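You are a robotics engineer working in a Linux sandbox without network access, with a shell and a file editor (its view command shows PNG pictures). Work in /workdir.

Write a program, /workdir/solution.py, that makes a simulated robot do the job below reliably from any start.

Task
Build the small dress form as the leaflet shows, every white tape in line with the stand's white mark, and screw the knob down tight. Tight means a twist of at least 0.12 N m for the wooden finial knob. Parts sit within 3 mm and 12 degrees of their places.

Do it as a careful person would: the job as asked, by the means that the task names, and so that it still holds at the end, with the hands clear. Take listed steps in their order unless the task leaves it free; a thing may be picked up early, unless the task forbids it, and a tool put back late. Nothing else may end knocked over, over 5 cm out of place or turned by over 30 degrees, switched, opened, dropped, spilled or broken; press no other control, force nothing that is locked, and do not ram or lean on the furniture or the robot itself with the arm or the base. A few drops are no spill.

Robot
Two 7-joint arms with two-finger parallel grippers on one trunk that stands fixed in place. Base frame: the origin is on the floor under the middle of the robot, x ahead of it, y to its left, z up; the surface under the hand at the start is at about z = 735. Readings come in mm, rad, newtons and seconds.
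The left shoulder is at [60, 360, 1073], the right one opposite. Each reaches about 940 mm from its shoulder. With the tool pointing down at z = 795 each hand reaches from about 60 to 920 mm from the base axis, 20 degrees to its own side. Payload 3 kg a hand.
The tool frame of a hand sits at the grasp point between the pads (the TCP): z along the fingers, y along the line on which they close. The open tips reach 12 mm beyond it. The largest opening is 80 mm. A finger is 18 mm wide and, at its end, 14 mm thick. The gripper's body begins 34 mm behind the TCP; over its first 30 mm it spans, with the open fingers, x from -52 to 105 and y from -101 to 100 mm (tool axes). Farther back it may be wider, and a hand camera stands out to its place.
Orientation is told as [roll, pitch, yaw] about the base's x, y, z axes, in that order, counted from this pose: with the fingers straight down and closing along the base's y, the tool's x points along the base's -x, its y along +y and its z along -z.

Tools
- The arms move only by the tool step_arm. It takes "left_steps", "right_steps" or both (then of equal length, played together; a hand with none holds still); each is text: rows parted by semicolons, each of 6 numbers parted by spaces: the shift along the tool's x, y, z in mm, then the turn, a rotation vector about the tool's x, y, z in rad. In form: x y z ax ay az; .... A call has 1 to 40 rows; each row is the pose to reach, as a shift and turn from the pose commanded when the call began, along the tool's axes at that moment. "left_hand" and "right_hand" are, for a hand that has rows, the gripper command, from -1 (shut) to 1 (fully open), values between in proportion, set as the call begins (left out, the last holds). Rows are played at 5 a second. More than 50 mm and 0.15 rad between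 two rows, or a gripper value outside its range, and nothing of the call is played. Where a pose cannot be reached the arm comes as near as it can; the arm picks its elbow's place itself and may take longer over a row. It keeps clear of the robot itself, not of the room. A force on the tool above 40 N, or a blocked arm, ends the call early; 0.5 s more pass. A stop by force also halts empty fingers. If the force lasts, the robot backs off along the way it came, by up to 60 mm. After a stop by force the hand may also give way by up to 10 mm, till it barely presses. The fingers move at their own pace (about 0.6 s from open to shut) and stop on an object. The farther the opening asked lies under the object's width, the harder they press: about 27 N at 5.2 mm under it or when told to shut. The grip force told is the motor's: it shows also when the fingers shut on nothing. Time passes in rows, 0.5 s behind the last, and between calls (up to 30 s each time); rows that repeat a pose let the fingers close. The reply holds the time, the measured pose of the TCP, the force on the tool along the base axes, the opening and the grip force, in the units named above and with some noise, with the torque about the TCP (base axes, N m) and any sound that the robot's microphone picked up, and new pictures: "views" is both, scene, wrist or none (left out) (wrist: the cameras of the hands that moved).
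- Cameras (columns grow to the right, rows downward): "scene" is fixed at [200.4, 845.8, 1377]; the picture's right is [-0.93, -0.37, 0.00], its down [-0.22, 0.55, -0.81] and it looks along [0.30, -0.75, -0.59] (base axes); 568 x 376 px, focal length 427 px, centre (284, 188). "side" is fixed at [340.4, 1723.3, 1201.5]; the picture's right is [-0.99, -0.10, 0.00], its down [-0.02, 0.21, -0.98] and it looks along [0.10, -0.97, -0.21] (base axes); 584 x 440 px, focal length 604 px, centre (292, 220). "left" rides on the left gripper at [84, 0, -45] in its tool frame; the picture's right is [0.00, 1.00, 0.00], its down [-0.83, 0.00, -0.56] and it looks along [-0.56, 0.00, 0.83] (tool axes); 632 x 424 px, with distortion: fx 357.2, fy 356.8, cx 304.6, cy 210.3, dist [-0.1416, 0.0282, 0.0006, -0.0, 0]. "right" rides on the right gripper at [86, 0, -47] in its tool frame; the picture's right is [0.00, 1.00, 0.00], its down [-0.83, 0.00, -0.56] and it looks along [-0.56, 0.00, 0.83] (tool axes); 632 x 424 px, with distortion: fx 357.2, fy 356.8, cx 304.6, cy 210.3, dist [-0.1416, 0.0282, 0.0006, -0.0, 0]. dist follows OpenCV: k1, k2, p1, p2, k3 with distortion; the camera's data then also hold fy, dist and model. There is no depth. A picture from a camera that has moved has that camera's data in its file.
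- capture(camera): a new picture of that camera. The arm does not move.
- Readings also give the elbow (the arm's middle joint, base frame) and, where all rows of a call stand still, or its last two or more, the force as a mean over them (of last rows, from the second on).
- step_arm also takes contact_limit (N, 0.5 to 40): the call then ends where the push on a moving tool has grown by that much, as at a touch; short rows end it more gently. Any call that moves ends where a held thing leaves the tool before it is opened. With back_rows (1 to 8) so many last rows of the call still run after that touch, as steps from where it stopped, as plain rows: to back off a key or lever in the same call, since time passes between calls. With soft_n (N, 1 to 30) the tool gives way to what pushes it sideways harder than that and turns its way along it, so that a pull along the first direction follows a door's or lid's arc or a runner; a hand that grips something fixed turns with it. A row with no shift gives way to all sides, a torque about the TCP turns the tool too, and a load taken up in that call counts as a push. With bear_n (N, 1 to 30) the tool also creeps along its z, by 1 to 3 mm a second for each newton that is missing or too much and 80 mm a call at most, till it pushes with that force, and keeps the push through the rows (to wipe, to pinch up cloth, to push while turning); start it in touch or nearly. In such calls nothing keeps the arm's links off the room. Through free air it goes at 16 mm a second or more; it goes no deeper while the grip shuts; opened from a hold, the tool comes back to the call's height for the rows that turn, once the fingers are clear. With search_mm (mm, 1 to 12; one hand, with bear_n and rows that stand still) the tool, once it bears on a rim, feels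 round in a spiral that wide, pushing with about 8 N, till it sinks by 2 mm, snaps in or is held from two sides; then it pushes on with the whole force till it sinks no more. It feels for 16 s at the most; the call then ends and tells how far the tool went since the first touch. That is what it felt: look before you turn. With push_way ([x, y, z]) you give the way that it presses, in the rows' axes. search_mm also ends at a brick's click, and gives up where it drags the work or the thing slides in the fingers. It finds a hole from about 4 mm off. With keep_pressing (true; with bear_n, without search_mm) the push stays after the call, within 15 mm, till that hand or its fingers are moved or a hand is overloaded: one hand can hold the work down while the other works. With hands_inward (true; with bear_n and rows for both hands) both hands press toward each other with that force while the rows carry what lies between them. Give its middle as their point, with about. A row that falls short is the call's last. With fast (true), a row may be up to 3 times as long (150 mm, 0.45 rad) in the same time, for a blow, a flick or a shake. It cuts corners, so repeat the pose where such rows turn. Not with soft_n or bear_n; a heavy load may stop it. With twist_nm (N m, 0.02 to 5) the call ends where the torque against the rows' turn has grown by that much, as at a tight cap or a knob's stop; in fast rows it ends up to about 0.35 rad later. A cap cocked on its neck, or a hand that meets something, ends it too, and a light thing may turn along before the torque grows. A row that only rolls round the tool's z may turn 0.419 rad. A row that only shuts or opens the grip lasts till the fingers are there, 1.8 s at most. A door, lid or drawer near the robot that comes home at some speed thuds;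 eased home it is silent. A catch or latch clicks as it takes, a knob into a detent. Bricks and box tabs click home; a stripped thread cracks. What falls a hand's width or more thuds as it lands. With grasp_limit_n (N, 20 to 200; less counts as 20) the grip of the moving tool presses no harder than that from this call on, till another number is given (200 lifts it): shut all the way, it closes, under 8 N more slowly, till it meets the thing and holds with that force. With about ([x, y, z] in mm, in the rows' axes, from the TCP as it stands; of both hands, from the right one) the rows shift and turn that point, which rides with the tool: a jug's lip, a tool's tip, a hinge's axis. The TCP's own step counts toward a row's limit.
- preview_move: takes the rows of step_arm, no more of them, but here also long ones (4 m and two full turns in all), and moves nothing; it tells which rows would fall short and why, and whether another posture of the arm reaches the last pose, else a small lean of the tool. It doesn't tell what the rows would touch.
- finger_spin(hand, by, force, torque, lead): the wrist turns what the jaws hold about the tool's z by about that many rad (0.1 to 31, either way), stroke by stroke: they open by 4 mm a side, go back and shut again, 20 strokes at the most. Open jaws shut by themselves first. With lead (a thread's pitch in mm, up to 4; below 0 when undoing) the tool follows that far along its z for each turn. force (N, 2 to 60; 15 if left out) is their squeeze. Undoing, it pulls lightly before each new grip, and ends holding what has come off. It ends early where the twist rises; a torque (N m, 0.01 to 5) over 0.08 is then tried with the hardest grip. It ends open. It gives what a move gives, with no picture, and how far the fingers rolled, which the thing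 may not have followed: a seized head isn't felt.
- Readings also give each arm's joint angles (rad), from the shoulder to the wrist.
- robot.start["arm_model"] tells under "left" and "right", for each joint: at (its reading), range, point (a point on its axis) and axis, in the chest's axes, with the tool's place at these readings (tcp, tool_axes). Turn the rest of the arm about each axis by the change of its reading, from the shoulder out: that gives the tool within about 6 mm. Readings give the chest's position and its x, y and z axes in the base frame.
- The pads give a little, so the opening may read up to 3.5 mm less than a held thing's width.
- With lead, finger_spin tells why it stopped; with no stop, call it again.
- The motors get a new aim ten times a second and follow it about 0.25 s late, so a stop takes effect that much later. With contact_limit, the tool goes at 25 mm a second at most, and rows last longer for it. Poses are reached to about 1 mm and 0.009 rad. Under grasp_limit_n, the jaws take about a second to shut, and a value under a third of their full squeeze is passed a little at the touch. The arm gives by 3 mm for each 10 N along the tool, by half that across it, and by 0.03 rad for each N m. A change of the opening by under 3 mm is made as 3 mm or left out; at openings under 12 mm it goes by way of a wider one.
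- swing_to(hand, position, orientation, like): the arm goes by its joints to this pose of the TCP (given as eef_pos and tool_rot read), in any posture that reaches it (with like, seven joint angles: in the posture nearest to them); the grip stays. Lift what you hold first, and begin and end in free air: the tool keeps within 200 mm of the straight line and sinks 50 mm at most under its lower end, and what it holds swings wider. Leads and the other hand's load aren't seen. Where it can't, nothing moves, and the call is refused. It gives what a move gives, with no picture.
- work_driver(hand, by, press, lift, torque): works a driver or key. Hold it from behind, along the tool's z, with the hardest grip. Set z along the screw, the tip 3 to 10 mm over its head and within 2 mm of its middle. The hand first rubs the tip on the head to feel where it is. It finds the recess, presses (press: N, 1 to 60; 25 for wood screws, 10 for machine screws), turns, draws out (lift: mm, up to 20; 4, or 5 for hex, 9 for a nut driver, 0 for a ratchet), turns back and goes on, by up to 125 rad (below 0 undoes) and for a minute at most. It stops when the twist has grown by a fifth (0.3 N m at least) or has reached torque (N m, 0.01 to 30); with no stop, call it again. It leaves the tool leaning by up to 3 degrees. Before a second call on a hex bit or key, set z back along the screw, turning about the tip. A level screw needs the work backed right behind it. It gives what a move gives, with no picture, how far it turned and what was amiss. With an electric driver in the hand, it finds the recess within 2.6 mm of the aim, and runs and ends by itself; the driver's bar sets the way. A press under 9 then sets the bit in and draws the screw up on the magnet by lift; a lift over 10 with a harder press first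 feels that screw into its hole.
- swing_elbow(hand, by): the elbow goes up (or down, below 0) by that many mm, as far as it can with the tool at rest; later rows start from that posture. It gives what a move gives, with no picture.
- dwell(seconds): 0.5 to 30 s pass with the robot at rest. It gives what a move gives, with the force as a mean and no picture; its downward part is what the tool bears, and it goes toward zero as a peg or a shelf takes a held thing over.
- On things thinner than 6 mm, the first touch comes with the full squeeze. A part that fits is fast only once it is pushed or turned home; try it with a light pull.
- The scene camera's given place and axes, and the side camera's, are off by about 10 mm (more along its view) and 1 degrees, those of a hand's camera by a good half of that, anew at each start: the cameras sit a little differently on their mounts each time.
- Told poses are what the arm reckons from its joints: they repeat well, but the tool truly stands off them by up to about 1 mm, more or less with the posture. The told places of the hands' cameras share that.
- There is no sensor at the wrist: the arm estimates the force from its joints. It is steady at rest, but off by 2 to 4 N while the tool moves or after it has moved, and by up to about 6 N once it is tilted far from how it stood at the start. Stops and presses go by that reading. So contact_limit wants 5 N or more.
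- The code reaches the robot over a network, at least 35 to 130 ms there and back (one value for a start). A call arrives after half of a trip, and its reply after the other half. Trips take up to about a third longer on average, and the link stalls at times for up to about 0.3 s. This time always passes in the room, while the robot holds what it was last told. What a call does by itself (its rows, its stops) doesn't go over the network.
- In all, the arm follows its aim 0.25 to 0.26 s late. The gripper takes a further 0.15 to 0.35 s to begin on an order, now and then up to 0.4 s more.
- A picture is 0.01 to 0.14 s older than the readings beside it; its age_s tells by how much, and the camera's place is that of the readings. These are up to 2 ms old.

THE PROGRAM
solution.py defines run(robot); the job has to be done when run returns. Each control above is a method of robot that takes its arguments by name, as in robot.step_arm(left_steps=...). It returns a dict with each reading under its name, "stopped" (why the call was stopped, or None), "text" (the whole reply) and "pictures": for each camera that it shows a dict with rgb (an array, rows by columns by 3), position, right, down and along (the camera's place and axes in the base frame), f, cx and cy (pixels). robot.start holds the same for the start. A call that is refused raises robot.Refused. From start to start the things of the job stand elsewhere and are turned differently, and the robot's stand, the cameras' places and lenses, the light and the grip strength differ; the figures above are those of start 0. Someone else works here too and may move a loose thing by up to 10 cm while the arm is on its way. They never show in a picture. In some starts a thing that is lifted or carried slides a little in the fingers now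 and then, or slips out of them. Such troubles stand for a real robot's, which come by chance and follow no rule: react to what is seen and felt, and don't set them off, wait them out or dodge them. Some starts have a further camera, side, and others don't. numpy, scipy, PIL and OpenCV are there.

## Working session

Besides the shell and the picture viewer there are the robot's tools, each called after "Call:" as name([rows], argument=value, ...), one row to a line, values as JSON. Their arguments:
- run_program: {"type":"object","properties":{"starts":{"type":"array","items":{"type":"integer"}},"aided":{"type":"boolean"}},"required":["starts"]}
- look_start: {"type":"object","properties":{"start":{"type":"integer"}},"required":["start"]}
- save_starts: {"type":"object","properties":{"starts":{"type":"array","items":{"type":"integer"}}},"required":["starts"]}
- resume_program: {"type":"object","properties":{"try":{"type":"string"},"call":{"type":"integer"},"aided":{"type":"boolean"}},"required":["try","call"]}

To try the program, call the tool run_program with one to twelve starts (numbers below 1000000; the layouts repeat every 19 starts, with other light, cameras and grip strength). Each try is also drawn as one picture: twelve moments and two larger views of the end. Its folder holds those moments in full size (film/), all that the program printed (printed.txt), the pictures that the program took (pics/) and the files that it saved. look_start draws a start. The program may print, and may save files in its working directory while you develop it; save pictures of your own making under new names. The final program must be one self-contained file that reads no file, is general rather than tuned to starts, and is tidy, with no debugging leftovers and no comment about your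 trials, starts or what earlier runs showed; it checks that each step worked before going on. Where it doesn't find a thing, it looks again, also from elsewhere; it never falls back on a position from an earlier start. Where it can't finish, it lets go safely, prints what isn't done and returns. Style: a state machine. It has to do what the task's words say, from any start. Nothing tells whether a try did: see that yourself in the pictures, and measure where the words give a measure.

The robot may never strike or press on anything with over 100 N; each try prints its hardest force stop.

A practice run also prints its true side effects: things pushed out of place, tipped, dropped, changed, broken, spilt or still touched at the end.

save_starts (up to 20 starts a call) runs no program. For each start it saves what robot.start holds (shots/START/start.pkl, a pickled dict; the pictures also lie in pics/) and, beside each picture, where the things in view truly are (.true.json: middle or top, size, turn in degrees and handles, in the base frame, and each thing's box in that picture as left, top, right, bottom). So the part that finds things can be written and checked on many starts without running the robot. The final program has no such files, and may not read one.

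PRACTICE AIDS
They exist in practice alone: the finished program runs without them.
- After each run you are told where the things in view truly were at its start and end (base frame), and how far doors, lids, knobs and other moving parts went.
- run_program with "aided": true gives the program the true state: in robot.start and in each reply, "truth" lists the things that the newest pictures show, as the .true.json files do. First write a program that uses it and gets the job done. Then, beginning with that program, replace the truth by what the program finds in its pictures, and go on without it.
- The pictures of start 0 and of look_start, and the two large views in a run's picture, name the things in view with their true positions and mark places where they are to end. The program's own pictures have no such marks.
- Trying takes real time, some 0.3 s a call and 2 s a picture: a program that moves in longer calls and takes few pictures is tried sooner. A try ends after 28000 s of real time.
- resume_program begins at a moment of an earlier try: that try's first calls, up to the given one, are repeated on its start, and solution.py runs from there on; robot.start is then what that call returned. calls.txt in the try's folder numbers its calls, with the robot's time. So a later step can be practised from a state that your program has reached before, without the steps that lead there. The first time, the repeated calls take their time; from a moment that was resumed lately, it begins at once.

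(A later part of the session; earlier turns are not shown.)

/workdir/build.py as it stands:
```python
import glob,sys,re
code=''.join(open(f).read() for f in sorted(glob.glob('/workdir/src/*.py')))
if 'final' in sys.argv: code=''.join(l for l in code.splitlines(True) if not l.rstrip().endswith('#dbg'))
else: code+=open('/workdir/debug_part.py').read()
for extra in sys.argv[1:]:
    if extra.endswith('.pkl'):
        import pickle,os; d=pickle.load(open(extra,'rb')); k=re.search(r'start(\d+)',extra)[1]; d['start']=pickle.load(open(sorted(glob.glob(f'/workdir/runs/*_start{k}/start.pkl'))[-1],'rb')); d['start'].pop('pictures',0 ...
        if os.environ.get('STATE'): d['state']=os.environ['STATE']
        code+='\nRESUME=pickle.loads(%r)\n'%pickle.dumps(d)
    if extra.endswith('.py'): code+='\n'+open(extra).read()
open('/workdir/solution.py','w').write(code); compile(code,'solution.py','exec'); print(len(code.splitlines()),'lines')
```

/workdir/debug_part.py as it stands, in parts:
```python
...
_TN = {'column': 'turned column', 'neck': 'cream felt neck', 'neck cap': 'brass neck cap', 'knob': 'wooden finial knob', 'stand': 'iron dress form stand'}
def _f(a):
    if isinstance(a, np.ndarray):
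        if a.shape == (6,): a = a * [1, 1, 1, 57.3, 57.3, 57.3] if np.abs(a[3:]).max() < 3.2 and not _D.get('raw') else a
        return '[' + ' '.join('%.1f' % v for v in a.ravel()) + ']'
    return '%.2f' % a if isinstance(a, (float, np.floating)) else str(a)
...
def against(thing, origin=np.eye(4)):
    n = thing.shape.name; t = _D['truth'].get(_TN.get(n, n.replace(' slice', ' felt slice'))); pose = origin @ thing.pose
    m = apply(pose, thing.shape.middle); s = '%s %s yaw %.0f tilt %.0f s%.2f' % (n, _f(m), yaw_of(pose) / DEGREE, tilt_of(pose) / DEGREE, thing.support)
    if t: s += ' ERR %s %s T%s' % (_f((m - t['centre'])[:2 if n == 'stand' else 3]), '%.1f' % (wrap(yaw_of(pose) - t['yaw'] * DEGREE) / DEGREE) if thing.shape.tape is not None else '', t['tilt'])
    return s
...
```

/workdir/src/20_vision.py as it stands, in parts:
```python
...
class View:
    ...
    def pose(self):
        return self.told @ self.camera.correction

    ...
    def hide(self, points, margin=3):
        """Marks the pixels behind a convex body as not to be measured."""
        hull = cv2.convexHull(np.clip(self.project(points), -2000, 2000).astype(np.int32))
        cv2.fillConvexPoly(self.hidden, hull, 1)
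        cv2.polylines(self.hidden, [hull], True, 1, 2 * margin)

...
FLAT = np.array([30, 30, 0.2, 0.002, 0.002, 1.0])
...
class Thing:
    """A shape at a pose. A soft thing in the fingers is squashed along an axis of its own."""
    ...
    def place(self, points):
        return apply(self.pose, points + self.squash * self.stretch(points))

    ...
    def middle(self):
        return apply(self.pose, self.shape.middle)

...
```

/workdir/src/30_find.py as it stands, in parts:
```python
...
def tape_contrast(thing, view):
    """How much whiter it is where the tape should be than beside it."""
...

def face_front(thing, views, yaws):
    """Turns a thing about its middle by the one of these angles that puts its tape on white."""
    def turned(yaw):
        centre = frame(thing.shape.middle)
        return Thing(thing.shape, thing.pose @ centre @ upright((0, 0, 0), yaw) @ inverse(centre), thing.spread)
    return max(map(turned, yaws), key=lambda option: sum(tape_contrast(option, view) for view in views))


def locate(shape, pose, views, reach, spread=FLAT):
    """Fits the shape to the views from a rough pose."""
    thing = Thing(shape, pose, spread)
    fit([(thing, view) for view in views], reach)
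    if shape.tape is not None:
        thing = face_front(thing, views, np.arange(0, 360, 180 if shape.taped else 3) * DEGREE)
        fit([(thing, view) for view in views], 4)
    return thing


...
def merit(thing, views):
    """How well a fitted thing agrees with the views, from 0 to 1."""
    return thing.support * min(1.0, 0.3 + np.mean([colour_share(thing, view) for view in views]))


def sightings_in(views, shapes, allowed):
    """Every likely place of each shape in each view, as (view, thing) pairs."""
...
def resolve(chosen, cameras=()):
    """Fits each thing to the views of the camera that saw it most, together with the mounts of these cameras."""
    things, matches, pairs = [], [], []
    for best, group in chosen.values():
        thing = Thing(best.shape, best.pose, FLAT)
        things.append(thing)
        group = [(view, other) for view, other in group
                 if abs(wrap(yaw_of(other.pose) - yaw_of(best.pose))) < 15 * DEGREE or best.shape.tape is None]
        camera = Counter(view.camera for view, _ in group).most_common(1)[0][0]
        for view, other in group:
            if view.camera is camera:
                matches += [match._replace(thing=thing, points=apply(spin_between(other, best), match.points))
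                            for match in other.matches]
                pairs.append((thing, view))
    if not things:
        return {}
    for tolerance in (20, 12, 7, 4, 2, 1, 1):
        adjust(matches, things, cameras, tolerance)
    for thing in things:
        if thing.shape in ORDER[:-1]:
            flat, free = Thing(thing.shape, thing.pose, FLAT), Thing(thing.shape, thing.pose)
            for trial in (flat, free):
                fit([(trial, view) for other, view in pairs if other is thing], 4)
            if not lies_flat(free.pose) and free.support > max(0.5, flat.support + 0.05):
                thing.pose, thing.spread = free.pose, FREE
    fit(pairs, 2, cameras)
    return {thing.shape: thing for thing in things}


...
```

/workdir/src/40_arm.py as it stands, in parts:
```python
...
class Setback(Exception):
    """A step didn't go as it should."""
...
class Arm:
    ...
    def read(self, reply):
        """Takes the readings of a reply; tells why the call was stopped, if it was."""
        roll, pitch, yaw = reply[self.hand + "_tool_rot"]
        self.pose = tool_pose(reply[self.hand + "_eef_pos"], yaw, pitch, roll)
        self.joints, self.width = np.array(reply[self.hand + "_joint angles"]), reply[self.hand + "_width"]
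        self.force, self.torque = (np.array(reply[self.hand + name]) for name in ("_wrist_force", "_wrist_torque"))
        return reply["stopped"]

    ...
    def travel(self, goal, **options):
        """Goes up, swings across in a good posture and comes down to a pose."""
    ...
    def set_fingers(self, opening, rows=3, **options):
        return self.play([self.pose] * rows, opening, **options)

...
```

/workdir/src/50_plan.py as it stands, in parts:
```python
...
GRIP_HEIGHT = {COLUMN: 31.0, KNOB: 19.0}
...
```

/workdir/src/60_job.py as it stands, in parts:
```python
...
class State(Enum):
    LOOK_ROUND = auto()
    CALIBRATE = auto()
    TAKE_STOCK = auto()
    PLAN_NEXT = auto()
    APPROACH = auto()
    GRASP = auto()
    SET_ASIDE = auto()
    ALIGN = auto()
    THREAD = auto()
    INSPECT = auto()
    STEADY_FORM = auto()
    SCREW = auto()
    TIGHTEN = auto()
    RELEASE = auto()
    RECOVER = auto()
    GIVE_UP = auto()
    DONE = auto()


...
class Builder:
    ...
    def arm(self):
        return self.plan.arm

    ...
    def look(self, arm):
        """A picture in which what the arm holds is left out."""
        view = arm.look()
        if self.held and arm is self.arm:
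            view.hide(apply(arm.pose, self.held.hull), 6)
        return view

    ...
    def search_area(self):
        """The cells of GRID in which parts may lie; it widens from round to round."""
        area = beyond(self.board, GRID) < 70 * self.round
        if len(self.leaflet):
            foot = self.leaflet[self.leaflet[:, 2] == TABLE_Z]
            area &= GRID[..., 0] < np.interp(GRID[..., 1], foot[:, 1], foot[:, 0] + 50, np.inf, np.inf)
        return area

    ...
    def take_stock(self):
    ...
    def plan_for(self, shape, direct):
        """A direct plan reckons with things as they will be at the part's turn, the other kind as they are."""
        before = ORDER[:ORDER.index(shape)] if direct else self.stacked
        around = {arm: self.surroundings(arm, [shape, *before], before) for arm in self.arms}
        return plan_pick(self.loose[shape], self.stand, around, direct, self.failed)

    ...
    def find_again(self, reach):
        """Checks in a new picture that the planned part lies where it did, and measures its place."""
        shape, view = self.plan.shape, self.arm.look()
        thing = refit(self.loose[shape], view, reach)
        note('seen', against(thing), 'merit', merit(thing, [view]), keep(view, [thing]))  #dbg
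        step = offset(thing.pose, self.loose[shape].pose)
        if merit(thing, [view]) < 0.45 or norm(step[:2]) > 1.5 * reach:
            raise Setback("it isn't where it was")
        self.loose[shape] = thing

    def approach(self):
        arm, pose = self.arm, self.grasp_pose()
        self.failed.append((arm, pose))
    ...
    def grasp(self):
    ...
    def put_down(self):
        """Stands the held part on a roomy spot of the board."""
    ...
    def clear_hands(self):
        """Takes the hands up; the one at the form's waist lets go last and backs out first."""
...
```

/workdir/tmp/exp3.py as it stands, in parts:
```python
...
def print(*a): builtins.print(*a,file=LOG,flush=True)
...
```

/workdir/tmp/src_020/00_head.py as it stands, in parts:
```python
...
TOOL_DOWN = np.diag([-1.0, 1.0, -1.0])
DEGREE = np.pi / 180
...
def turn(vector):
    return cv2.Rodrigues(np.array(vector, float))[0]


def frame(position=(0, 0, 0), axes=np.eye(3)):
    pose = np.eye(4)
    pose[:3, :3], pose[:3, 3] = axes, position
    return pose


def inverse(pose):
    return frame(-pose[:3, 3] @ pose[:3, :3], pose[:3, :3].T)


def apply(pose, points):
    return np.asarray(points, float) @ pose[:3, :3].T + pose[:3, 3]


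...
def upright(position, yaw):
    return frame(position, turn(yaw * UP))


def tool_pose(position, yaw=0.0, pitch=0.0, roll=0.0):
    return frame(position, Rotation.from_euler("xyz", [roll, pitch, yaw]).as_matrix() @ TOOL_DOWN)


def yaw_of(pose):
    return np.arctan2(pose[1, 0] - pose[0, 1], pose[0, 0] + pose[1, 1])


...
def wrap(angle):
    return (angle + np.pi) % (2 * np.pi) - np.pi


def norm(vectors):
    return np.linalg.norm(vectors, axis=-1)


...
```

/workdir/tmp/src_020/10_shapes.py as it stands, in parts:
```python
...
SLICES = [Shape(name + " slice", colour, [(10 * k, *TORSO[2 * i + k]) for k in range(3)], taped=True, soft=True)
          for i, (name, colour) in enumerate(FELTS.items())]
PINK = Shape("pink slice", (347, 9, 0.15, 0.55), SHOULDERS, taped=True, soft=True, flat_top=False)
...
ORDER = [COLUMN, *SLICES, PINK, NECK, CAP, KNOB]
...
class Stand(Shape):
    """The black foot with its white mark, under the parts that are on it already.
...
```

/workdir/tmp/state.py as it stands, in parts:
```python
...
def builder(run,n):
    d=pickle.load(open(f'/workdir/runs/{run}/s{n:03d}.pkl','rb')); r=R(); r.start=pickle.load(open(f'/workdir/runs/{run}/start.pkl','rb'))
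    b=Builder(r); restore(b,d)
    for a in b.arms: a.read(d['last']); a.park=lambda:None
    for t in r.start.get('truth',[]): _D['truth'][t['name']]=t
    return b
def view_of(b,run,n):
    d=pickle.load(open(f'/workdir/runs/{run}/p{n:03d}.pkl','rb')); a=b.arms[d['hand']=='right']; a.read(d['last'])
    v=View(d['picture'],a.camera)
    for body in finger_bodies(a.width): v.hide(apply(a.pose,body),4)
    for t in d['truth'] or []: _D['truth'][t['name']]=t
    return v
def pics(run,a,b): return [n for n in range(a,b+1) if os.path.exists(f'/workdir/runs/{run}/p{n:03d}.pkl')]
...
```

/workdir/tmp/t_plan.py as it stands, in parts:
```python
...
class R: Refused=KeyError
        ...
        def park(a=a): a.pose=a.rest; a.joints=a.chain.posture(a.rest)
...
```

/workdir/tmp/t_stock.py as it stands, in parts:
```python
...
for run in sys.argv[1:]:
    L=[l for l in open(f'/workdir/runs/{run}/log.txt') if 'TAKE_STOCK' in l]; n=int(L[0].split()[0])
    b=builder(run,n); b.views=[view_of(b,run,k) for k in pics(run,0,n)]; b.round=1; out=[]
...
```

```bash
cd /workdir/tmp && cat > t_flip.py <<'E'
import state
from state import *
for run,nm in (('023_start9','teal'),('023_start13','green'),('023_start4','neck'),('023_start11','neck')):
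    L=[l for l in open(f'/workdir/runs/{run}/log.txt') if 'TAKE_STOCK' in l]; n=int(L[0].split()[0])
    b=builder(run,n); ks=pics(run,0,n); b.views=[view_of(b,run,k) for k in ks]; b.round=1
    sh=[s for s in ORDER if s.name.startswith(nm)][0]
    for view, body in itertools.product(b.views, Stand().bodies): view.hide(b.stand.place(body))
    S=sightings_in(b.views,[sh],b.search_area())
    print(run)
    for v,t in S: print('  ',ks[b.views.index(v)],v.camera is b.arms[0].camera,against(t),'merit %.2f'%merit(t,[v]),'tape %.2f'%(tape_contrast(t,v) if sh.taped else 0), 'other %.2f'%(tape_contrast(Thing(sh,t.pose@frame(sh.middle)@upright((0,0,0),np.pi)@frame(-sh.middle)),v) if sh.taped else 0))
E
python t_flip.py
```

```text
023_start9
   6 True teal slice [335.7 -323.5 751.0] yaw 149 tilt 0 s1.00 ERR [-1.3 -0.5 0.0] -177.9 T0 merit 1.00 tape 0.03 other 0.00
   15 False teal slice [336.4 -322.2 751.0] yaw -32 tilt 0 s0.99 ERR [-0.6 0.8 -0.0] 1.2 T0 merit 0.99 tape 0.71 other 0.03
   21 False teal slice [336.5 -322.2 751.0] yaw -32 tilt 0 s0.94 ERR [-0.5 0.8 0.0] 1.1 T0 merit 0.94 tape 0.78 other -0.07
   30 True teal slice [334.6 -324.9 751.0] yaw 148 tilt 0 s0.99 ERR [-2.4 -1.9 0.0] -179.2 T0 merit 0.99 tape 0.03 other 0.00
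   34 True teal slice [336.0 -323.8 751.0] yaw -32 tilt 0 s0.96 ERR [-1.0 -0.8 -0.0] 1.0 T0 merit 0.96 tape 0.44 other -0.01
023_start13
   6 True green slice [606.7 225.5 751.0] yaw 145 tilt 0 s0.99 ERR [-0.3 -0.5 -0.0] 0.0 T0 merit 0.99 tape 0.70 other 0.00
   8 True green slice [606.9 225.2 751.0] yaw 145 tilt 0 s0.99 ERR [-0.1 -0.8 -0.0] -0.1 T0 merit 0.99 tape 0.72 other -0.04
   10 True green slice [606.6 225.0 751.0] yaw 146 tilt 0 s0.87 ERR [-0.4 -1.0 -0.0] 1.0 T0 merit 0.87 tape 0.74 other -0.04
   12 True green slice [606.8 225.2 751.0] yaw 144 tilt 0 s0.95 ERR [-0.2 -0.8 -0.0] -0.8 T0 merit 0.95 tape 0.74 other -0.05
   15 False green slice [607.4 225.7 751.0] yaw 146 tilt 0 s0.98 ERR [0.4 -0.3 -0.0] 0.9 T0 merit 0.98 tape 0.65 other 0.02
   17 False green slice [607.4 225.7 751.0] yaw 145 tilt 0 s0.99 ERR [0.4 -0.3 -0.0] -0.2 T0 merit 0.99 tape 0.67 other -0.03
   27 True green slice [606.9 225.0 751.0] yaw 144 tilt 0 s0.99 ERR [-0.1 -1.0 -0.0] -0.7 T0 merit 0.99 tape 0.59 other -0.06
   40 False green slice [607.0 225.9 751.0] yaw 144 tilt 0 s0.99 ERR [-0.0 -0.1 -0.0] -0.6 T0 merit 0.99 tape 0.61 other -0.03
   44 False green slice [607.0 225.5 751.0] yaw 146 tilt 0 s0.97 ERR [0.0 -0.5 -0.0] 1.4 T0 merit 0.97 tape 0.56 other -0.04
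   48 False green slice [607.0 225.7 751.0] yaw -35 tilt 0 s1.00 ERR [-0.0 -0.3 -0.0] -179.5 T0 merit 1.00 tape 0.01 other 0.00
023_start4
   5 True neck [290.8 -78.5 749.0] yaw -4 tilt 0 s0.73 ERR [-0.2 1.5 1.0]  T25 merit 0.73 tape 0.00 other 0.00
   14 False neck [290.1 -79.0 749.0] yaw 2 tilt 0 s0.69 ERR [-0.9 1.0 1.0]  T25 merit 0.69 tape 0.00 other 0.00
   16 False neck [423.0 -141.9 749.0] yaw 7 tilt 0 s0.83 ERR [132.0 -61.9 1.0]  T25 merit 0.61 tape 0.00 other 0.00
   18 False neck [425.0 -138.0 749.0] yaw -1 tilt 0 s0.68 ERR [134.0 -58.0 1.0]  T25 merit 0.46 tape 0.00 other 0.00
   20 False neck [290.3 -80.6 749.0] yaw 0 tilt 0 s0.67 ERR [-0.7 -0.6 1.0]  T25 merit 0.67 tape 0.00 other 0.00
   30 True neck [290.3 -78.6 749.0] yaw -1 tilt 0 s0.62 ERR [-0.7 1.4 1.0]  T25 merit 0.62 tape 0.00 other 0.00
   34 True neck [291.3 -79.0 749.0] yaw -10 tilt 0 s0.78 ERR [0.3 1.0 1.0]  T25 merit 0.78 tape 0.00 other 0.00
023_start11
   6 True neck [286.2 -131.8 749.0] yaw 7 tilt 0 s0.89 ERR [-0.8 2.2 3.0]  T15 merit 0.89 tape 0.00 other 0.00
   8 True neck [512.6 -191.3 749.0] yaw -9 tilt 0 s0.63 ERR [225.6 -57.3 3.0]  T15 merit 0.45 tape 0.00 other 0.00
   15 False neck [286.3 -131.9 749.0] yaw 0 tilt 0 s0.88 ERR [-0.7 2.1 3.0]  T15 merit 0.88 tape 0.00 other 0.00
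   21 False neck [286.4 -133.7 749.0] yaw 10 tilt 0 s0.77 ERR [-0.6 0.3 3.0]  T15 merit 0.77 tape 0.00 other 0.00
   27 True neck [515.6 -190.6 749.0] yaw -4 tilt 0 s0.58 ERR [228.6 -56.6 3.0]  T15 merit 0.41 tape 0.00 other 0.00
   31 True neck [287.0 -132.1 749.0] yaw -4 tilt 0 s0.81 ERR [0.0 1.9 3.0]  T15 merit 0.81 tape 0.00 other 0.00
   35 True neck [288.2 -132.8 749.0] yaw -10 tilt 0 s0.87 ERR [1.2 1.2 3.0]  T15 merit 0.87 tape 0.00 other 0.00
   40 False neck [516.3 -189.9 749.0] yaw 21 tilt 0 s0.58 ERR [229.3 -55.9 3.0]  T15 merit 0.44 tape 0.00 other 0.00
   48 False neck [288.5 -131.7 749.0] yaw -18 tilt 0 s0.82 ERR [1.5 2.3 3.0]  T15 merit 0.82 tape 0.00 other 0.00
```

```bash
cd /workdir/runs && for s in 9 10 14; do echo == $s; grep -n -B12 -A1 "left the tool\|no longer\|thud" 023_start$s/log.txt | cut -c1-260 | head -18; done; echo; grep -h "plan .* False" 023_start*/log.txt | cut -c1-150
```

```text
== 9
200-186  428 1755 seen yellow slice [482.5 242.3 751.0] yaw 100 tilt 0 s1.00 ERR [-0.5 -0.7 0.0] 0.0 T0 merit 1.00 k186_yellowslice.jpg
201-187  439 1762 swing 0.02 [-0.2 0.1 -0.1 -0.3 0.0 -0.0]
202-187  439 1762 PLAN_NEXT
203-187  439 1784 plan left red slice False 65.10 [319.7 344.7 754.5 0.0 28.0 -21.7]
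204-187  439 1784 APPROACH
205-188  471 1807 swing 0.01 [0.6 -0.3 0.4 0.0 -0.1 -0.0]
206-190  481 2122 seen red slice [308.6 348.5 751.1] yaw -22 tilt 0 s0.90 ERR [0.6 -0.5 0.1] -0.0 T0 merit 0.90 k190_redslice.jpg
207-192  543 2143 GRASP
208-193  543 2145 between 0.92 [0.7 -0.1 -0.4 0.8 0.5 -0.1] k193_redslice.jpg
209-194  547 2152 width 39.80 [-0.4 -1.8 1.7]
210-195  550 2156 SET_ASIDE
211-196  550 2158 held red slice [306.1 347.1 1083.9] yaw -19 tilt 5 s0.75 ERR [-0.9 1.1 0.9] 2.3 T0 slid [2.2 -0.2 -0.3 0.3 4.6 -3.0] 39.60 k196_redslice.jpg
212:197  554 2162    ! swing_to stopped (left hand): the held thing left the tool; the commanded pose is now the measured one ['heard: thud']
213-197  554 2162 RECOVER
== 10
44- 51  119  305 plan right green slice False 62.65 [726.5 -172.8 754.5 0.0 28.0 -82.6]
45- 51  119  305 APPROACH
46- 52  129  310 swing 0.01 [0.5 0.3 -0.3 -0.1 0.2 0.0]
47- 54  132  312 seen green slice [724.0 -171.6 750.9] yaw -114 tilt 0 s0.92 ERR [-3.0 0.4 -0.1] -0.5 T0 merit 0.92 k054_greenslice.jpg
48- 56  135  315 GRASP
49- 57  135  316 between 0.72 [-0.6 0.3 0.5 -0.2 -0.4 -0.7] k057_greenslice.jpg
50- 58  138  318 width 38.20 [-1.8 -0.9 2.7]
51- 59  140  321 SET_ASIDE
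52- 60  140  322 held green slice [722.2 -171.1 1083.0] yaw -112 tilt 3 s0.41 ERR [-1.8 0.9 -1.0] -2.2 T0 slid [0.3 -0.5 0.0 -1.7 -0.2 -1.3] 38.20 k060_greenslice.jpg
53- 60  140  322 RECOVER
54- 61  142  324 LOOK_ROUND
55- 62  142  324 swing 0.03 [-0.1 0.0 -0.2 -0.2 -0.1 -0.0]
56: 63  148  329    ! swing_to stopped (right hand): the held thing left the tool; the commanded pose is now the measured one ['heard: thud']
57- 63  148  329 RECOVER
--
122-113  244  429 seen column [414.4 -301.6 761.0] yaw 62 tilt 0 s0.87 ERR [-0.6 -0.6 0.0]  T0 merit 0.87 k113_column.jpg
123-115  248  432 GRASP
124-116  248  433 between 0.92 [0.2 -0.2 -0.5 -0.1 0.5 -0.1] k116_column.jpg
== 14
68- 76  177  346 LOOK_ROUND
69- 77  178  347 swing 0.03 [0.3 -0.4 -0.3 0.1 0.1 0.1]
70- 78  183  352 swing 0.04 [0.3 0.6 0.3 0.1 0.1 -0.3]
71- 79  187  357 swing 0.12 [0.2 -0.7 -0.3 -0.0 0.0 0.1]
72- 81  189  361 swing 0.01 [0.4 -0.2 0.4 -0.1 -0.1 0.0]
73- 83  191  365 swing 0.01 [0.3 0.5 -0.1 -0.0 -0.1 0.1]
74- 85  193  369 swing 0.01 [-0.7 -0.4 -0.0 0.1 -0.2 0.1]
75- 87  197  375 swing 0.03 [0.6 -0.5 -0.2 0.1 0.1 -0.2]
76- 88  201  379 swing 0.15 [-0.0 0.4 -0.2 0.0 -0.2 0.5]
77- 90  203  383 swing 0.05 [-0.0 -0.2 -0.5 0.2 0.1 -0.3]
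78- 92  205  386 swing 0.01 [0.4 -0.5 -0.1 0.0 -0.2 -0.0]
79- 94  207  389 swing 0.01 [0.1 0.4 0.2 -0.1 -0.2 0.0]
80: 96  210  393    ! swing_to stopped (right hand): the held thing left the tool; the commanded pose is now the measured one ['heard: thud, thud']
81- 96  210  393 RECOVER

 50  120  298 plan left purple slice False 67.20 [453.4 11.7 754.4 0.0 28.0 -75.0]
 66  149  325 plan left green slice False 74.80 [591.5 48.3 754.4 -0.0 0.0 -5.3]
 82  181  363 plan left neck cap False 44.00 [320.6 358.1 754.5 0.0 28.0 -38.9]
 98  216  403 plan right knob False 38.80 [269.0 -295.0 759.9 -0.0 40.0 66.0]
 51  119  305 plan right green slice False 62.65 [726.5 -172.8 754.5 0.0 28.0 -82.6]
 51  122  302 plan right purple slice False 67.20 [324.8 -348.7 754.5 0.0 28.0 -54.1]
 67  155  334 plan left green slice False 62.65 [606.8 228.2 751.3 0.3 -15.6 -4.2]
106  230  416 plan left orange slice False 76.00 [337.4 348.6 754.5 0.0 14.0 28.1]
 50  124  298 plan left green slice False 53.80 [654.9 41.2 754.4 0.0 -0.0 14.0]
 66  157  329 plan right pink slice False 69.58 [711.8 -168.5 754.4 -11.6 29.0 -88.1]
 49   89  272 plan right purple slice False 67.20 [273.4 -266.6 754.6 -0.0 28.0 6.2]
 65  148  312 plan left green slice False 62.65 [563.0 280.6 754.4 -0.0 0.0 -3.5]
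 81  177  341 plan left red slice False 77.60 [304.3 358.5 754.5 -0.0 28.0 6.7]
196  391 1675 plan left green slice False 62.65 [466.6 166.7 754.5 -0.0 -0.0 -81.8]
 50  121  297 plan left teal slice False 60.80 [271.9 -258.6 754.5 -0.0 -16.0 -112.9]
 87  191  364 plan left green slice False 62.65 [547.0 319.1 754.5 0.0 -0.0 -27.4]
103  221  400 plan right red slice False 77.60 [267.7 267.8 754.5 -0.0 14.0 -104.7]
130  276  457 plan right red slice False 77.60 [296.6 276.5 754.5 0.0 -16.0 134.2]
146  309 1606 plan left neck cap False 44.00 [274.8 387.8 754.5 0.0 40.0 -17.6]
 51  121  333 plan right neck cap False 44.00 [573.8 -159.9 756.3 -2.3 -3.9 -49.9]
 67  158  370 plan right knob False 38.80 [377.3 -372.9 759.9 0.0 14.0 -3.5]
 51  119  295 plan left green slice False 53.80 [491.7 55.3 754.4 0.0 0.0 155.4]
 50  122  292 plan right teal slice False 60.80 [336.5 -322.3 754.6 -0.0 -16.0 148.0]
 87  185  360 plan left green slice False 72.30 [542.4 172.1 754.5 -0.0 -0.0 -5.7]
146  318 1637 plan left red slice False 77.60 [303.1 406.4 754.5 0.0 28.0 9.4]
171  372 1693 plan left yellow slice False 60.30 [282.3 -223.9 754.5 0.0 14.0 46.0]
187  439 1784 plan left red slice False 65.10 [319.7 344.7 754.5 0.0 28.0 -21.7]
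238  641 2252 plan right red slice False 65.10 [303.1 -256.4 754.5 0.0 -16.0 -161.1]
```

```bash
cd /workdir/runs && python - <<'E'
import re,glob,numpy as np
for d in sorted(glob.glob('023_start*')):
    try: L=open(d+'/log.txt').read().split('\n')
    except: continue
    out=[];plan=''
    for l in L:
        if ' plan ' in l: plan=l
        m=re.search(r' held (.*?) \[.* s([\d.]+) .*slid \[(.*?)\]',l)
        if m:
            s=np.array(m[3].split(),float)
            if np.abs(s[[0,2]]).max()>1.5 or np.abs(s[3:]).max()>3.5: out.append(f"{l.split()[0]} {m[1]} {'D' if 'True' in plan else 'A'} s{m[2]} [{m[3]}]")
    print(d,sum(' held ' in l for l in L),*out,sep='\n   ' if out else ' ')
E
```

```text
023_start1
   16
   91 neck cap A s0.61 [0.2 1.2 -0.5 -0.2 -4.2 -0.1]
023_start10
   17
   157 blue slice D s0.78 [-0.6 -1.1 1.6 -0.2 -1.5 -0.9]
   175 teal slice D s0.85 [-2.3 -1.5 -0.4 -1.5 -0.9 -1.6]
   229 yellow slice D s0.69 [-2.3 -0.5 1.4 -2.1 -1.5 -0.7]
023_start11
   12
   261 knob D s0.89 [0.6 0.9 2.2 0.5 -0.7 0.0]
023_start13 15
023_start14
   3
   75 pink slice A s0.34 [-3.8 0.1 -6.2 -1.1 -9.4 0.8]
023_start3 17
023_start4
   5
   80 purple slice D s0.88 [-2.2 -0.2 -0.2 0.7 0.4 0.8]
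023_start5
   5
   96 green slice A s0.88 [-0.2 1.0 -2.4 0.7 -1.4 0.3]
   139 red slice A s0.53 [-9.5 -0.0 3.1 0.8 -3.6 0.3]
   155 neck cap A s0.46 [0.5 0.6 0.9 0.3 -7.3 0.2]
023_start6
   14
   192 green slice D s0.68 [-0.8 -0.6 -1.7 1.1 -1.7 -0.0]
023_start7 3
023_start8
   13
   190 yellow slice D s0.77 [-1.8 0.9 1.6 -1.5 0.1 0.8]
023_start9
   8
   96 green slice A s0.42 [10.8 0.3 -1.8 -1.0 3.7 0.1]
   118 green slice A s0.43 [12.5 0.3 -1.5 0.4 7.3 -0.1]
   139 green slice A s0.48 [12.5 0.2 -1.9 0.6 7.4 -0.2]
   180 yellow slice A s0.73 [-2.1 0.4 2.0 -0.6 -0.4 0.8]
   196 red slice A s0.75 [2.2 -0.2 -0.3 0.3 4.6 -3.0]
```

```bash
cd /workdir && python - <<'E'
import re
p='src/30_find.py'; s=open(p).read()
s=s.replace('''def face_front(thing, views, yaws):
    """Turns a thing about its middle by the one of these angles that puts its tape on white."""
    def turned(yaw):
        centre = frame(thing.shape.middle)
        return Thing(thing.shape, thing.pose @ centre @ upright((0, 0, 0), yaw) @ inverse(centre), thing.spread)
    return max(map(turned, yaws), key=lambda option: sum(tape_contrast(option, view) for view in views))
''','''def turned(thing, yaw):
    """The thing turned about its middle."""
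    centre = frame(thing.shape.middle)
    return Thing(thing.shape, thing.pose @ centre @ upright((0, 0, 0), yaw) @ inverse(centre), thing.spread)


def best_taped(options, views):
    """Of several poses of a thing, the one that puts its tape on white."""
    return max(options, key=lambda option: sum(tape_contrast(option, view) for view in views))
''')
s=s.replace('''        thing = face_front(thing, views, np.arange(0, 360, 180 if shape.taped else 3) * DEGREE)
''','''        thing = best_taped([turned(thing, yaw * DEGREE) for yaw in range(0, 360, 180 if shape.taped else 3)], views)
''')
s=s.replace('''    for best, group in chosen.values():
        thing = Thing(best.shape, best.pose, FLAT)
        things.append(thing)
        group = [(view, other) for view, other in group
                 if abs(wrap(yaw_of(other.pose) - yaw_of(best.pose))) < 15 * DEGREE or best.shape.tape is None]
''','''    for best, group in chosen.values():
        if best.shape.tape is not None:
            best = best_taped([other for _, other in group], [view for view, _ in group])
            group = [(view, other) for view, other in group
                     if abs(wrap(yaw_of(other.pose) - yaw_of(best.pose))) < 15 * DEGREE]
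        thing = Thing(best.shape, best.pose, FLAT)
        things.append(thing)
''')
open(p,'w').write(s)
p='src/60_job.py'; s=open(p).read()
s=s.replace('''            raise Setback("it isn't where it was")
        self.loose[shape] = thing
''','''            raise Setback("it isn't where it was")
        if shape.taped and tape_contrast(turned(thing, np.pi), view) > tape_contrast(thing, view) + 0.25:
            raise Setback("its tape is on the other side")
        self.loose[shape] = thing
''')
open(p,'w').write(s)
E
cd tmp && cat > t_stock.py <<'E'
import state
from state import *
import time
for run in sys.argv[1:]:
    L=[l for l in open(f'/workdir/runs/{run}/log.txt') if 'TAKE_STOCK' in l]; n=int(L[0].split()[0])
    b=builder(run,n); b.views=[view_of(b,run,k) for k in pics(run,0,n)]; b.round=1; out=[]
    def note(*a):
        if a[0] in (' ','stand'):
            s=a[1]; e=np.array(s.split('ERR [')[1].split(']')[0].split(),float); tl=float(s.split('tilt ')[1].split()[0]); T=float(s.split(' T')[-1]); y=s.split('ERR [')[1].split(']')[1].split('T')[0].strip()
            if norm(e)>3 or abs(tl-T)>3 or (y and abs(float(y))>3): out.append(s)
    state.note=note
    t=time.time(); st=b.take_stock(); print(run,st,len(b.loose),'%.0fs'%(time.time()-t),*out,sep='\n   ' if out else ' ')
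E
(python t_stock.py 023_start{1,3,4,5,6,7} > o1.txt 2>&1 &  python t_stock.py 023_start{8,9,10,11,13,14} > o2.txt 2>&1; wait); cat o1.txt o2.txt
```

```text
023_start1 State.PLAN_NEXT 12 18s
023_start3 State.PLAN_NEXT 12 16s
023_start4 State.PLAN_NEXT 12 19s
023_start5 State.PLAN_NEXT 12 19s
023_start6
   State.PLAN_NEXT
   12
   19s
   yellow slice [447.7 -507.9 750.0] yaw -134 tilt 6 s0.94 ERR [-0.3 -1.9 -0.0] -3.1 T9
023_start7 State.PLAN_NEXT 12 18s
023_start8 State.PLAN_NEXT 12 18s
023_start9 State.PLAN_NEXT 12 17s
023_start10
   State.PLAN_NEXT
   12
   18s
   orange slice [620.1 89.3 751.0] yaw 172 tilt 0 s0.71 ERR [-1.9 -2.7 -0.0] 1.4 T0
   purple slice [535.2 -656.2 751.0] yaw 176 tilt 0 s0.96 ERR [-0.8 -3.2 -0.0] 1.2 T0
   yellow slice [422.4 -740.0 751.0] yaw 158 tilt 0 s0.93 ERR [-1.6 -4.0 -0.0] 0.9 T0
023_start11 State.PLAN_NEXT 12 19s
023_start13 State.PLAN_NEXT 12 18s
023_start14 State.PLAN_NEXT 12 19s
```

```bash
cd /workdir && grep -n "PLAN_NEXT" runs/023_start1/log.txt | head -2; sed -n '/TAKE_STOCK/,/PLAN_NEXT/p' runs/023_start3/log.txt | head -20 | cut -c1-110; sed -n 1,12p runs/023_start3/calls.txt | cut -c1-150; grep -n "PLAN_NEXT" runs/023_start3/log.txt | head -2
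```

```text
42: 50  120  293 PLAN_NEXT
56: 66  149  324 PLAN_NEXT
 49   89  148 TAKE_STOCK
 49   89  165 stand stand [472.0 72.8 750.2] yaw -166 tilt 0 s0.82 ERR [0.0 -0.2] 0.4 T0
 49   89  166 seat column [0.1 0.1 -5.2 -0.1 0.1 0.0] merit 0.01 k049_column.jpg
 49   89  258   red slice [304.3 358.5 751.0] yaw 157 tilt 0 s0.98 ERR [0.3 -1.5 -0.0] -0.3 T0
 49   89  258   knob [347.9 58.4 756.5] yaw -11 tilt 0 s1.00 ERR [-0.1 -0.6 0.5]  T0
 49   89  258   pink slice [553.9 -122.0 752.2] yaw 22 tilt 0 s0.99 ERR [-0.1 -1.0 0.2] -0.2 T0
 49   89  258   yellow slice [381.4 -133.2 751.1] yaw 2 tilt 0 s0.97 ERR [0.4 -0.2 0.1] -0.0 T0
 49   89  258   neck cap [291.3 54.1 745.0] yaw -15 tilt 4 s0.00 ERR [-0.7 0.1 -1.0]  T0
 49   89  258   teal slice [390.7 -212.8 751.1] yaw 4 tilt 0 s0.97 ERR [-0.3 -0.8 0.1] -0.2 T0
 49   89  258   column [403.6 432.6 760.9] yaw -15 tilt 0 s0.98 ERR [0.6 -1.4 -0.1]  T0
 49   89  258   blue slice [523.1 432.0 750.9] yaw 57 tilt 0 s0.96 ERR [0.1 -1.0 -0.1] 0.3 T0
 49   89  258   green slice [563.0 280.6 750.9] yaw 27 tilt 0 s0.94 ERR [0.0 -1.4 -0.1] -0.5 T0
 49   89  258   orange slice [302.6 167.6 750.9] yaw -57 tilt 0 s0.95 ERR [0.6 -0.4 -0.1] -0.4 T0
 49   89  258   purple slice [273.4 -266.6 751.1] yaw 6 tilt 0 s0.94 ERR [-0.6 -0.6 0.1] 0.2 T0
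 49   89  258   neck [447.4 -434.2 748.6] yaw 107 tilt 9 s0.00 ERR [0.4 -1.2 -0.4]  T0
 49   89  262 PLAN_NEXT
195  384 1663 TAKE_STOCK
195  384 1664 stand stand [472.3 72.8 750.1] yaw -165 tilt 0 s0.83 ERR [0.3 -0.2] 0.8 T0
195  384 1664 seat green slice [0.0 -0.2 0.6 0.1 -0.0 -0.6] merit 0.05 k195_greenslice.jpg
195  384 1669   pink slice [553.8 -122.0 752.1] yaw 22 tilt 0 s0.98 ERR [-0.2 -1.0 0.1] -0.4 T0
1 3.1 s swing_to
2 4.0 s step_arm
3 7.5 s swing_to
4 11.2 s swing_to
5 11.2 s capture
6 13.6 s swing_to
7 13.7 s capture
8 15.3 s swing_to
9 15.4 s capture
10 17.4 s swing_to
11 17.5 s capture
12 20.7 s swing_to
42: 49   89  262 PLAN_NEXT
56: 65  148  310 PLAN_NEXT
```

```bash
cd /workdir && sed -n '/TAKE_STOCK/,/PLAN_NEXT/p' runs/023_start1/log.txt | head -16 | cut -c14-90; cat > tmp/x_grip.py <<'E'
def experiment(b):
    global grips
    all_grips = grips
    def one(spins, pitch, back):
        def g(shape, direct):
            for spin in spins:
                grip = tool_pose((0, shape.middle[1], GRIP_HEIGHT.get(shape, 13.5)), spin * DEGREE) @ frame((-back, 0, 0), turn([0, pitch * DEGREE, 0]))
                yield grip, min(80, np.ptp(apply(inverse(grip), shape.points)[:, 1]) + 12), 0
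        return g
    def tell(tag):
        b.arm.look(); n = b.plan.shape.name; t = _D['truth'][_TN.get(n, n.replace(' slice', ' felt slice'))]
        print(tag, _f(apply(inverse(b.arm.pose), t['centre'])), 'tilt', t['tilt'], 'yaw %.0f' % (wrap(t['yaw'] * DEGREE - yaw_of(b.arm.pose @ frame(axes=TOOL_DOWN))) / DEGREE), 'w', b.arm.width)
    for shape, spins, pitch, back in [(SLICES[6], (0, 180), 28, 12), (SLICES[3], (30, 150, 210, 330), 28, 0), (PINK, (0, 180), 28, 12), (SLICES[5], (0, 180), 28, 0), (SLICES[2], (0, 180), 0, 12), (SLICES[4], (30, 150, 210, 330), 0, 0)]:
        grips = one(spins, pitch, back)
        b.plan = b.plan_for(shape, False)
        print('==', shape.name, spins, pitch, back, b.plan and b.plan.arm.hand)
        if not b.plan: continue
        try:
            b.approach(); b.grasp(); tell('lifted'); here = b.arm.pose
            for k in range(3):
                b.arm.park(); tell('parked'); b.arm.travel(here); 
            tell('back'); b.put_down(); b.arm.park()
        except Setback as e:
            print('SETBACK', e); b.held = None; b.arm.set_fingers(80); b.clear_hands(); b.arm.park()
E
python build.py runs/023_start1/s050.pkl tmp/x_grip.py
```

```text
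 TAKE_STOCK
 stand stand [329.2 39.3 749.8] yaw 178 tilt 0 s0.73 ERR [0.2 0.3] -0.6 T0
 seat column [-0.0 -0.0 -0.4 0.0 -0.0 -0.0] merit 0.00 k049_column.jpg
   knob [269.0 -295.0 756.4] yaw 6 tilt 0 s0.94 ERR [-0.0 -0.0 0.4]  T0
   neck cap [320.6 358.1 746.5] yaw -9 tilt 0 s0.96 ERR [-0.4 1.1 0.5]  T0
   pink slice [574.2 -53.1 751.9] yaw 40 tilt 0 s0.98 ERR [0.2 -0.1 -0.1] 0.0
   blue slice [454.7 311.9 750.9] yaw 173 tilt 0 s0.97 ERR [-0.3 -0.1 -0.1] -
   teal slice [470.5 -183.0 750.8] yaw 156 tilt 0 s0.94 ERR [-0.5 -0.0 -0.2] 
   purple slice [453.4 11.7 750.9] yaw 105 tilt 0 s0.94 ERR [-0.6 -0.3 -0.1] 
   green slice [591.5 48.3 750.9] yaw 85 tilt 0 s0.98 ERR [0.5 0.3 -0.1] 0.7 
   orange slice [571.0 411.4 751.0] yaw -144 tilt 0 s0.44 ERR [5.0 -2.6 -0.0]
   neck [343.2 -326.2 749.0] yaw 5 tilt 0 s0.97 ERR [0.2 -0.2 -0.0]  T0
   column [369.4 210.8 760.9] yaw -26 tilt 0 s0.91 ERR [0.4 -0.2 -0.1]  T0
   red slice [326.6 460.7 750.9] yaw -136 tilt 0 s0.89 ERR [0.6 -0.3 -0.1] -0
   yellow slice [395.5 -405.8 748.9] yaw 140 tilt 10 s0.96 ERR [0.5 -0.8 -1.1
 swing 0.03 [0.1 -0.2 0.0 0.2 -0.1 -0.2]
1760 lines
```

Call:
resume_program(try="023_start1", call=50, aided=true)

```text
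start 1: the program ran to its end; ended at 294 s after 90 calls; force stops 0; side effects: none; picture: runs/024_start1/film.png
truly, at the start (base frame, mm): iron dress form stand middle [329.0, 39.0, 869.0], turned 179.0 degrees; turned column middle [369.0, 211.0, 761.0], turned -43.0 degrees; purple felt slice middle [454.0, 12.0, 751.0], turned 105.0 degrees; blue felt slice middle [455.0, 312.0, 751.0], turned 173.0 degrees; teal felt slice middle [471.0, -183.0, 751.0], turned 156.0 degrees; green felt slice middle [591.0, 48.0, 751.0], turned 84.0 degrees; yellow felt slice middle [395.0, -405.0, 750.0], turned 141.0 degrees; orange felt slice middle [566.0, 414.0, 751.0], turned 78.0 degrees; red felt slice middle [326.0, 461.0, 751.0], turned -136.0 degrees; pink felt slice middle [574.0, -53.0, 752.0], turned 40.0 degrees; cream felt neck middle [343.0, -326.0, 749.0], turned 173.0 degrees; brass neck cap middle [321.0, 357.0, 746.0], turned 18.0 degrees; wooden finial knob middle [269.0, -295.0, 756.0], turned 30.0 degrees; dress form leaflet middle [794.0, 174.0, 868.0], turned -103.0 degrees; dress form project board middle [425.0, 40.0, 738.0], turned -90.0 degrees
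truly, at the end (base frame, mm): iron dress form stand middle [329.0, 39.0, 869.0], turned 179.0 degrees; turned column middle [369.0, 211.0, 761.0], turned -43.0 degrees; purple felt slice middle [454.0, 12.0, 751.0], turned 105.0 degrees; blue felt slice middle [455.0, 312.0, 751.0], turned 173.0 degrees; teal felt slice middle [551.0, -199.0, 751.0], turned -98.0 degrees; green felt slice middle [591.0, 48.0, 751.0], turned 84.0 degrees; yellow felt slice middle [549.0, -338.0, 751.0], turned -130.0 degrees; orange felt slice middle [566.0, 414.0, 751.0], turned 78.0 degrees; red felt slice middle [519.0, 162.0, 751.0], turned 98.0 degrees; pink felt slice middle [574.0, -53.0, 752.0], turned 40.0 degrees; cream felt neck middle [343.0, -326.0, 749.0], turned 173.0 degrees; brass neck cap middle [321.0, 357.0, 746.0], turned 18.0 degrees; wooden finial knob middle [269.0, -295.0, 756.0], turned 30.0 degrees
== red slice (0, 180) 28 12 left
lifted [7.6 1.2 12.2] tilt 1 yaw 178 w 39.6
parked [6.8 0.9 11.9] tilt 27 yaw 178 w 39.6
parked [7.0 1.2 11.3] tilt 27 yaw 178 w 39.6
parked [6.6 0.8 11.4] tilt 27 yaw 178 w 39.6
back [7.8 1.5 11.9] tilt 1 yaw 178 w 39.6
== green slice (30, 150, 210, 330) 28 0 None
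== pink slice (0, 180) 28 12 None
== orange slice (0, 180) 28 0 left
SETBACK it isn't where it was
== teal slice (0, 180) 0 12 right
lifted [12.8 -0.5 2.6] tilt 1 yaw -179 w 35.6
parked [13.0 0.6 2.9] tilt 1 yaw -178 w 35.6
parked [13.0 -0.1 2.2] tilt 1 yaw -179 w 35.7
parked [13.0 0.1 2.6] tilt 1 yaw -179 w 35.7
back [12.0 -0.2 3.0] tilt 1 yaw -179 w 35.7
== yellow slice (30, 150, 210, 330) 0 0 right
lifted [1.0 0.9 7.2] tilt 12 yaw 150 w 43.5
parked [1.4 1.0 6.8] tilt 1 yaw 150 w 43.5
parked [1.1 0.1 7.1] tilt 1 yaw 150 w 43.5
parked [1.3 0.4 7.7] tilt 1 yaw 150 w 43.5
back [0.9 1.0 7.4] tilt 12 yaw 150 w 43.5
```

```bash
cd /workdir && python tmp/t_why.py 2 neck 2>&1 | head -70
```

```text
[[-8.8000e-01  0.0000e+00 -4.7000e-01  2.9476e+02]
 [-0.0000e+00 -1.0000e+00  0.0000e+00 -3.6900e+02]
 [-4.7000e-01  0.0000e+00  8.8000e-01  7.4094e+02]
 [ 0.0000e+00  0.0000e+00  0.0000e+00  1.0000e+00]]
[('teal slice', array([ 383., -230.])), ('yellow slice', array([ 373., -446.])), ('neck', array([ 295., -369.]))] [475. -60.]
left [  0.  28. 180.] rise 4.5 hand -11 link -51 slack j4 1.01 miss 0.0 at [ 286. -369. 1090.]
left [  0.  12. 180.] rise 3.3 hand -11 link -71 slack j4 0.85 miss 0.0 at [ 287. -369. 1090.]
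left [ 0.  0. -0.] rise 1.6 hand -14 link -64 slack j4 0.65 miss 0.0 at [ 288. -369. 1090.]
left [ 0. 12. -0.] rise 3.3 hand -36 link -65 slack j4 0.44 miss 3.3 at [ 285. -363. 1088.]
right [  0.  28. 180.] rise 4.5 hand 50 link -7 slack j2 0.00 miss 40.1 at [ 277. -368. 1168.]
right [  0.  42. 180.] rise 4.6 hand 50 link -7 slack j2 0.00 miss 53.1 at [ 291. -369. 1196.]
right [  0.  12. 180.] rise 3.3 hand 50 link -7 slack j4 0.03 miss 0.0 at [ 287. -369. 1090.]
right [  0. -14.  -0.] rise 3.5 hand 35 link -12 slack j4 0.01 miss 0.0 at [ 287. -369. 1090.]
right [ 0.  0. -0.] rise 1.6 hand 50 link -2 slack j4 0.05 miss 0.0 at [ 288. -369. 1048.]
right [ 0. 12. -0.] rise 3.3 hand 45 link -6 slack j4 0.01 miss 0.0 at [ 287. -369.  965.]
```

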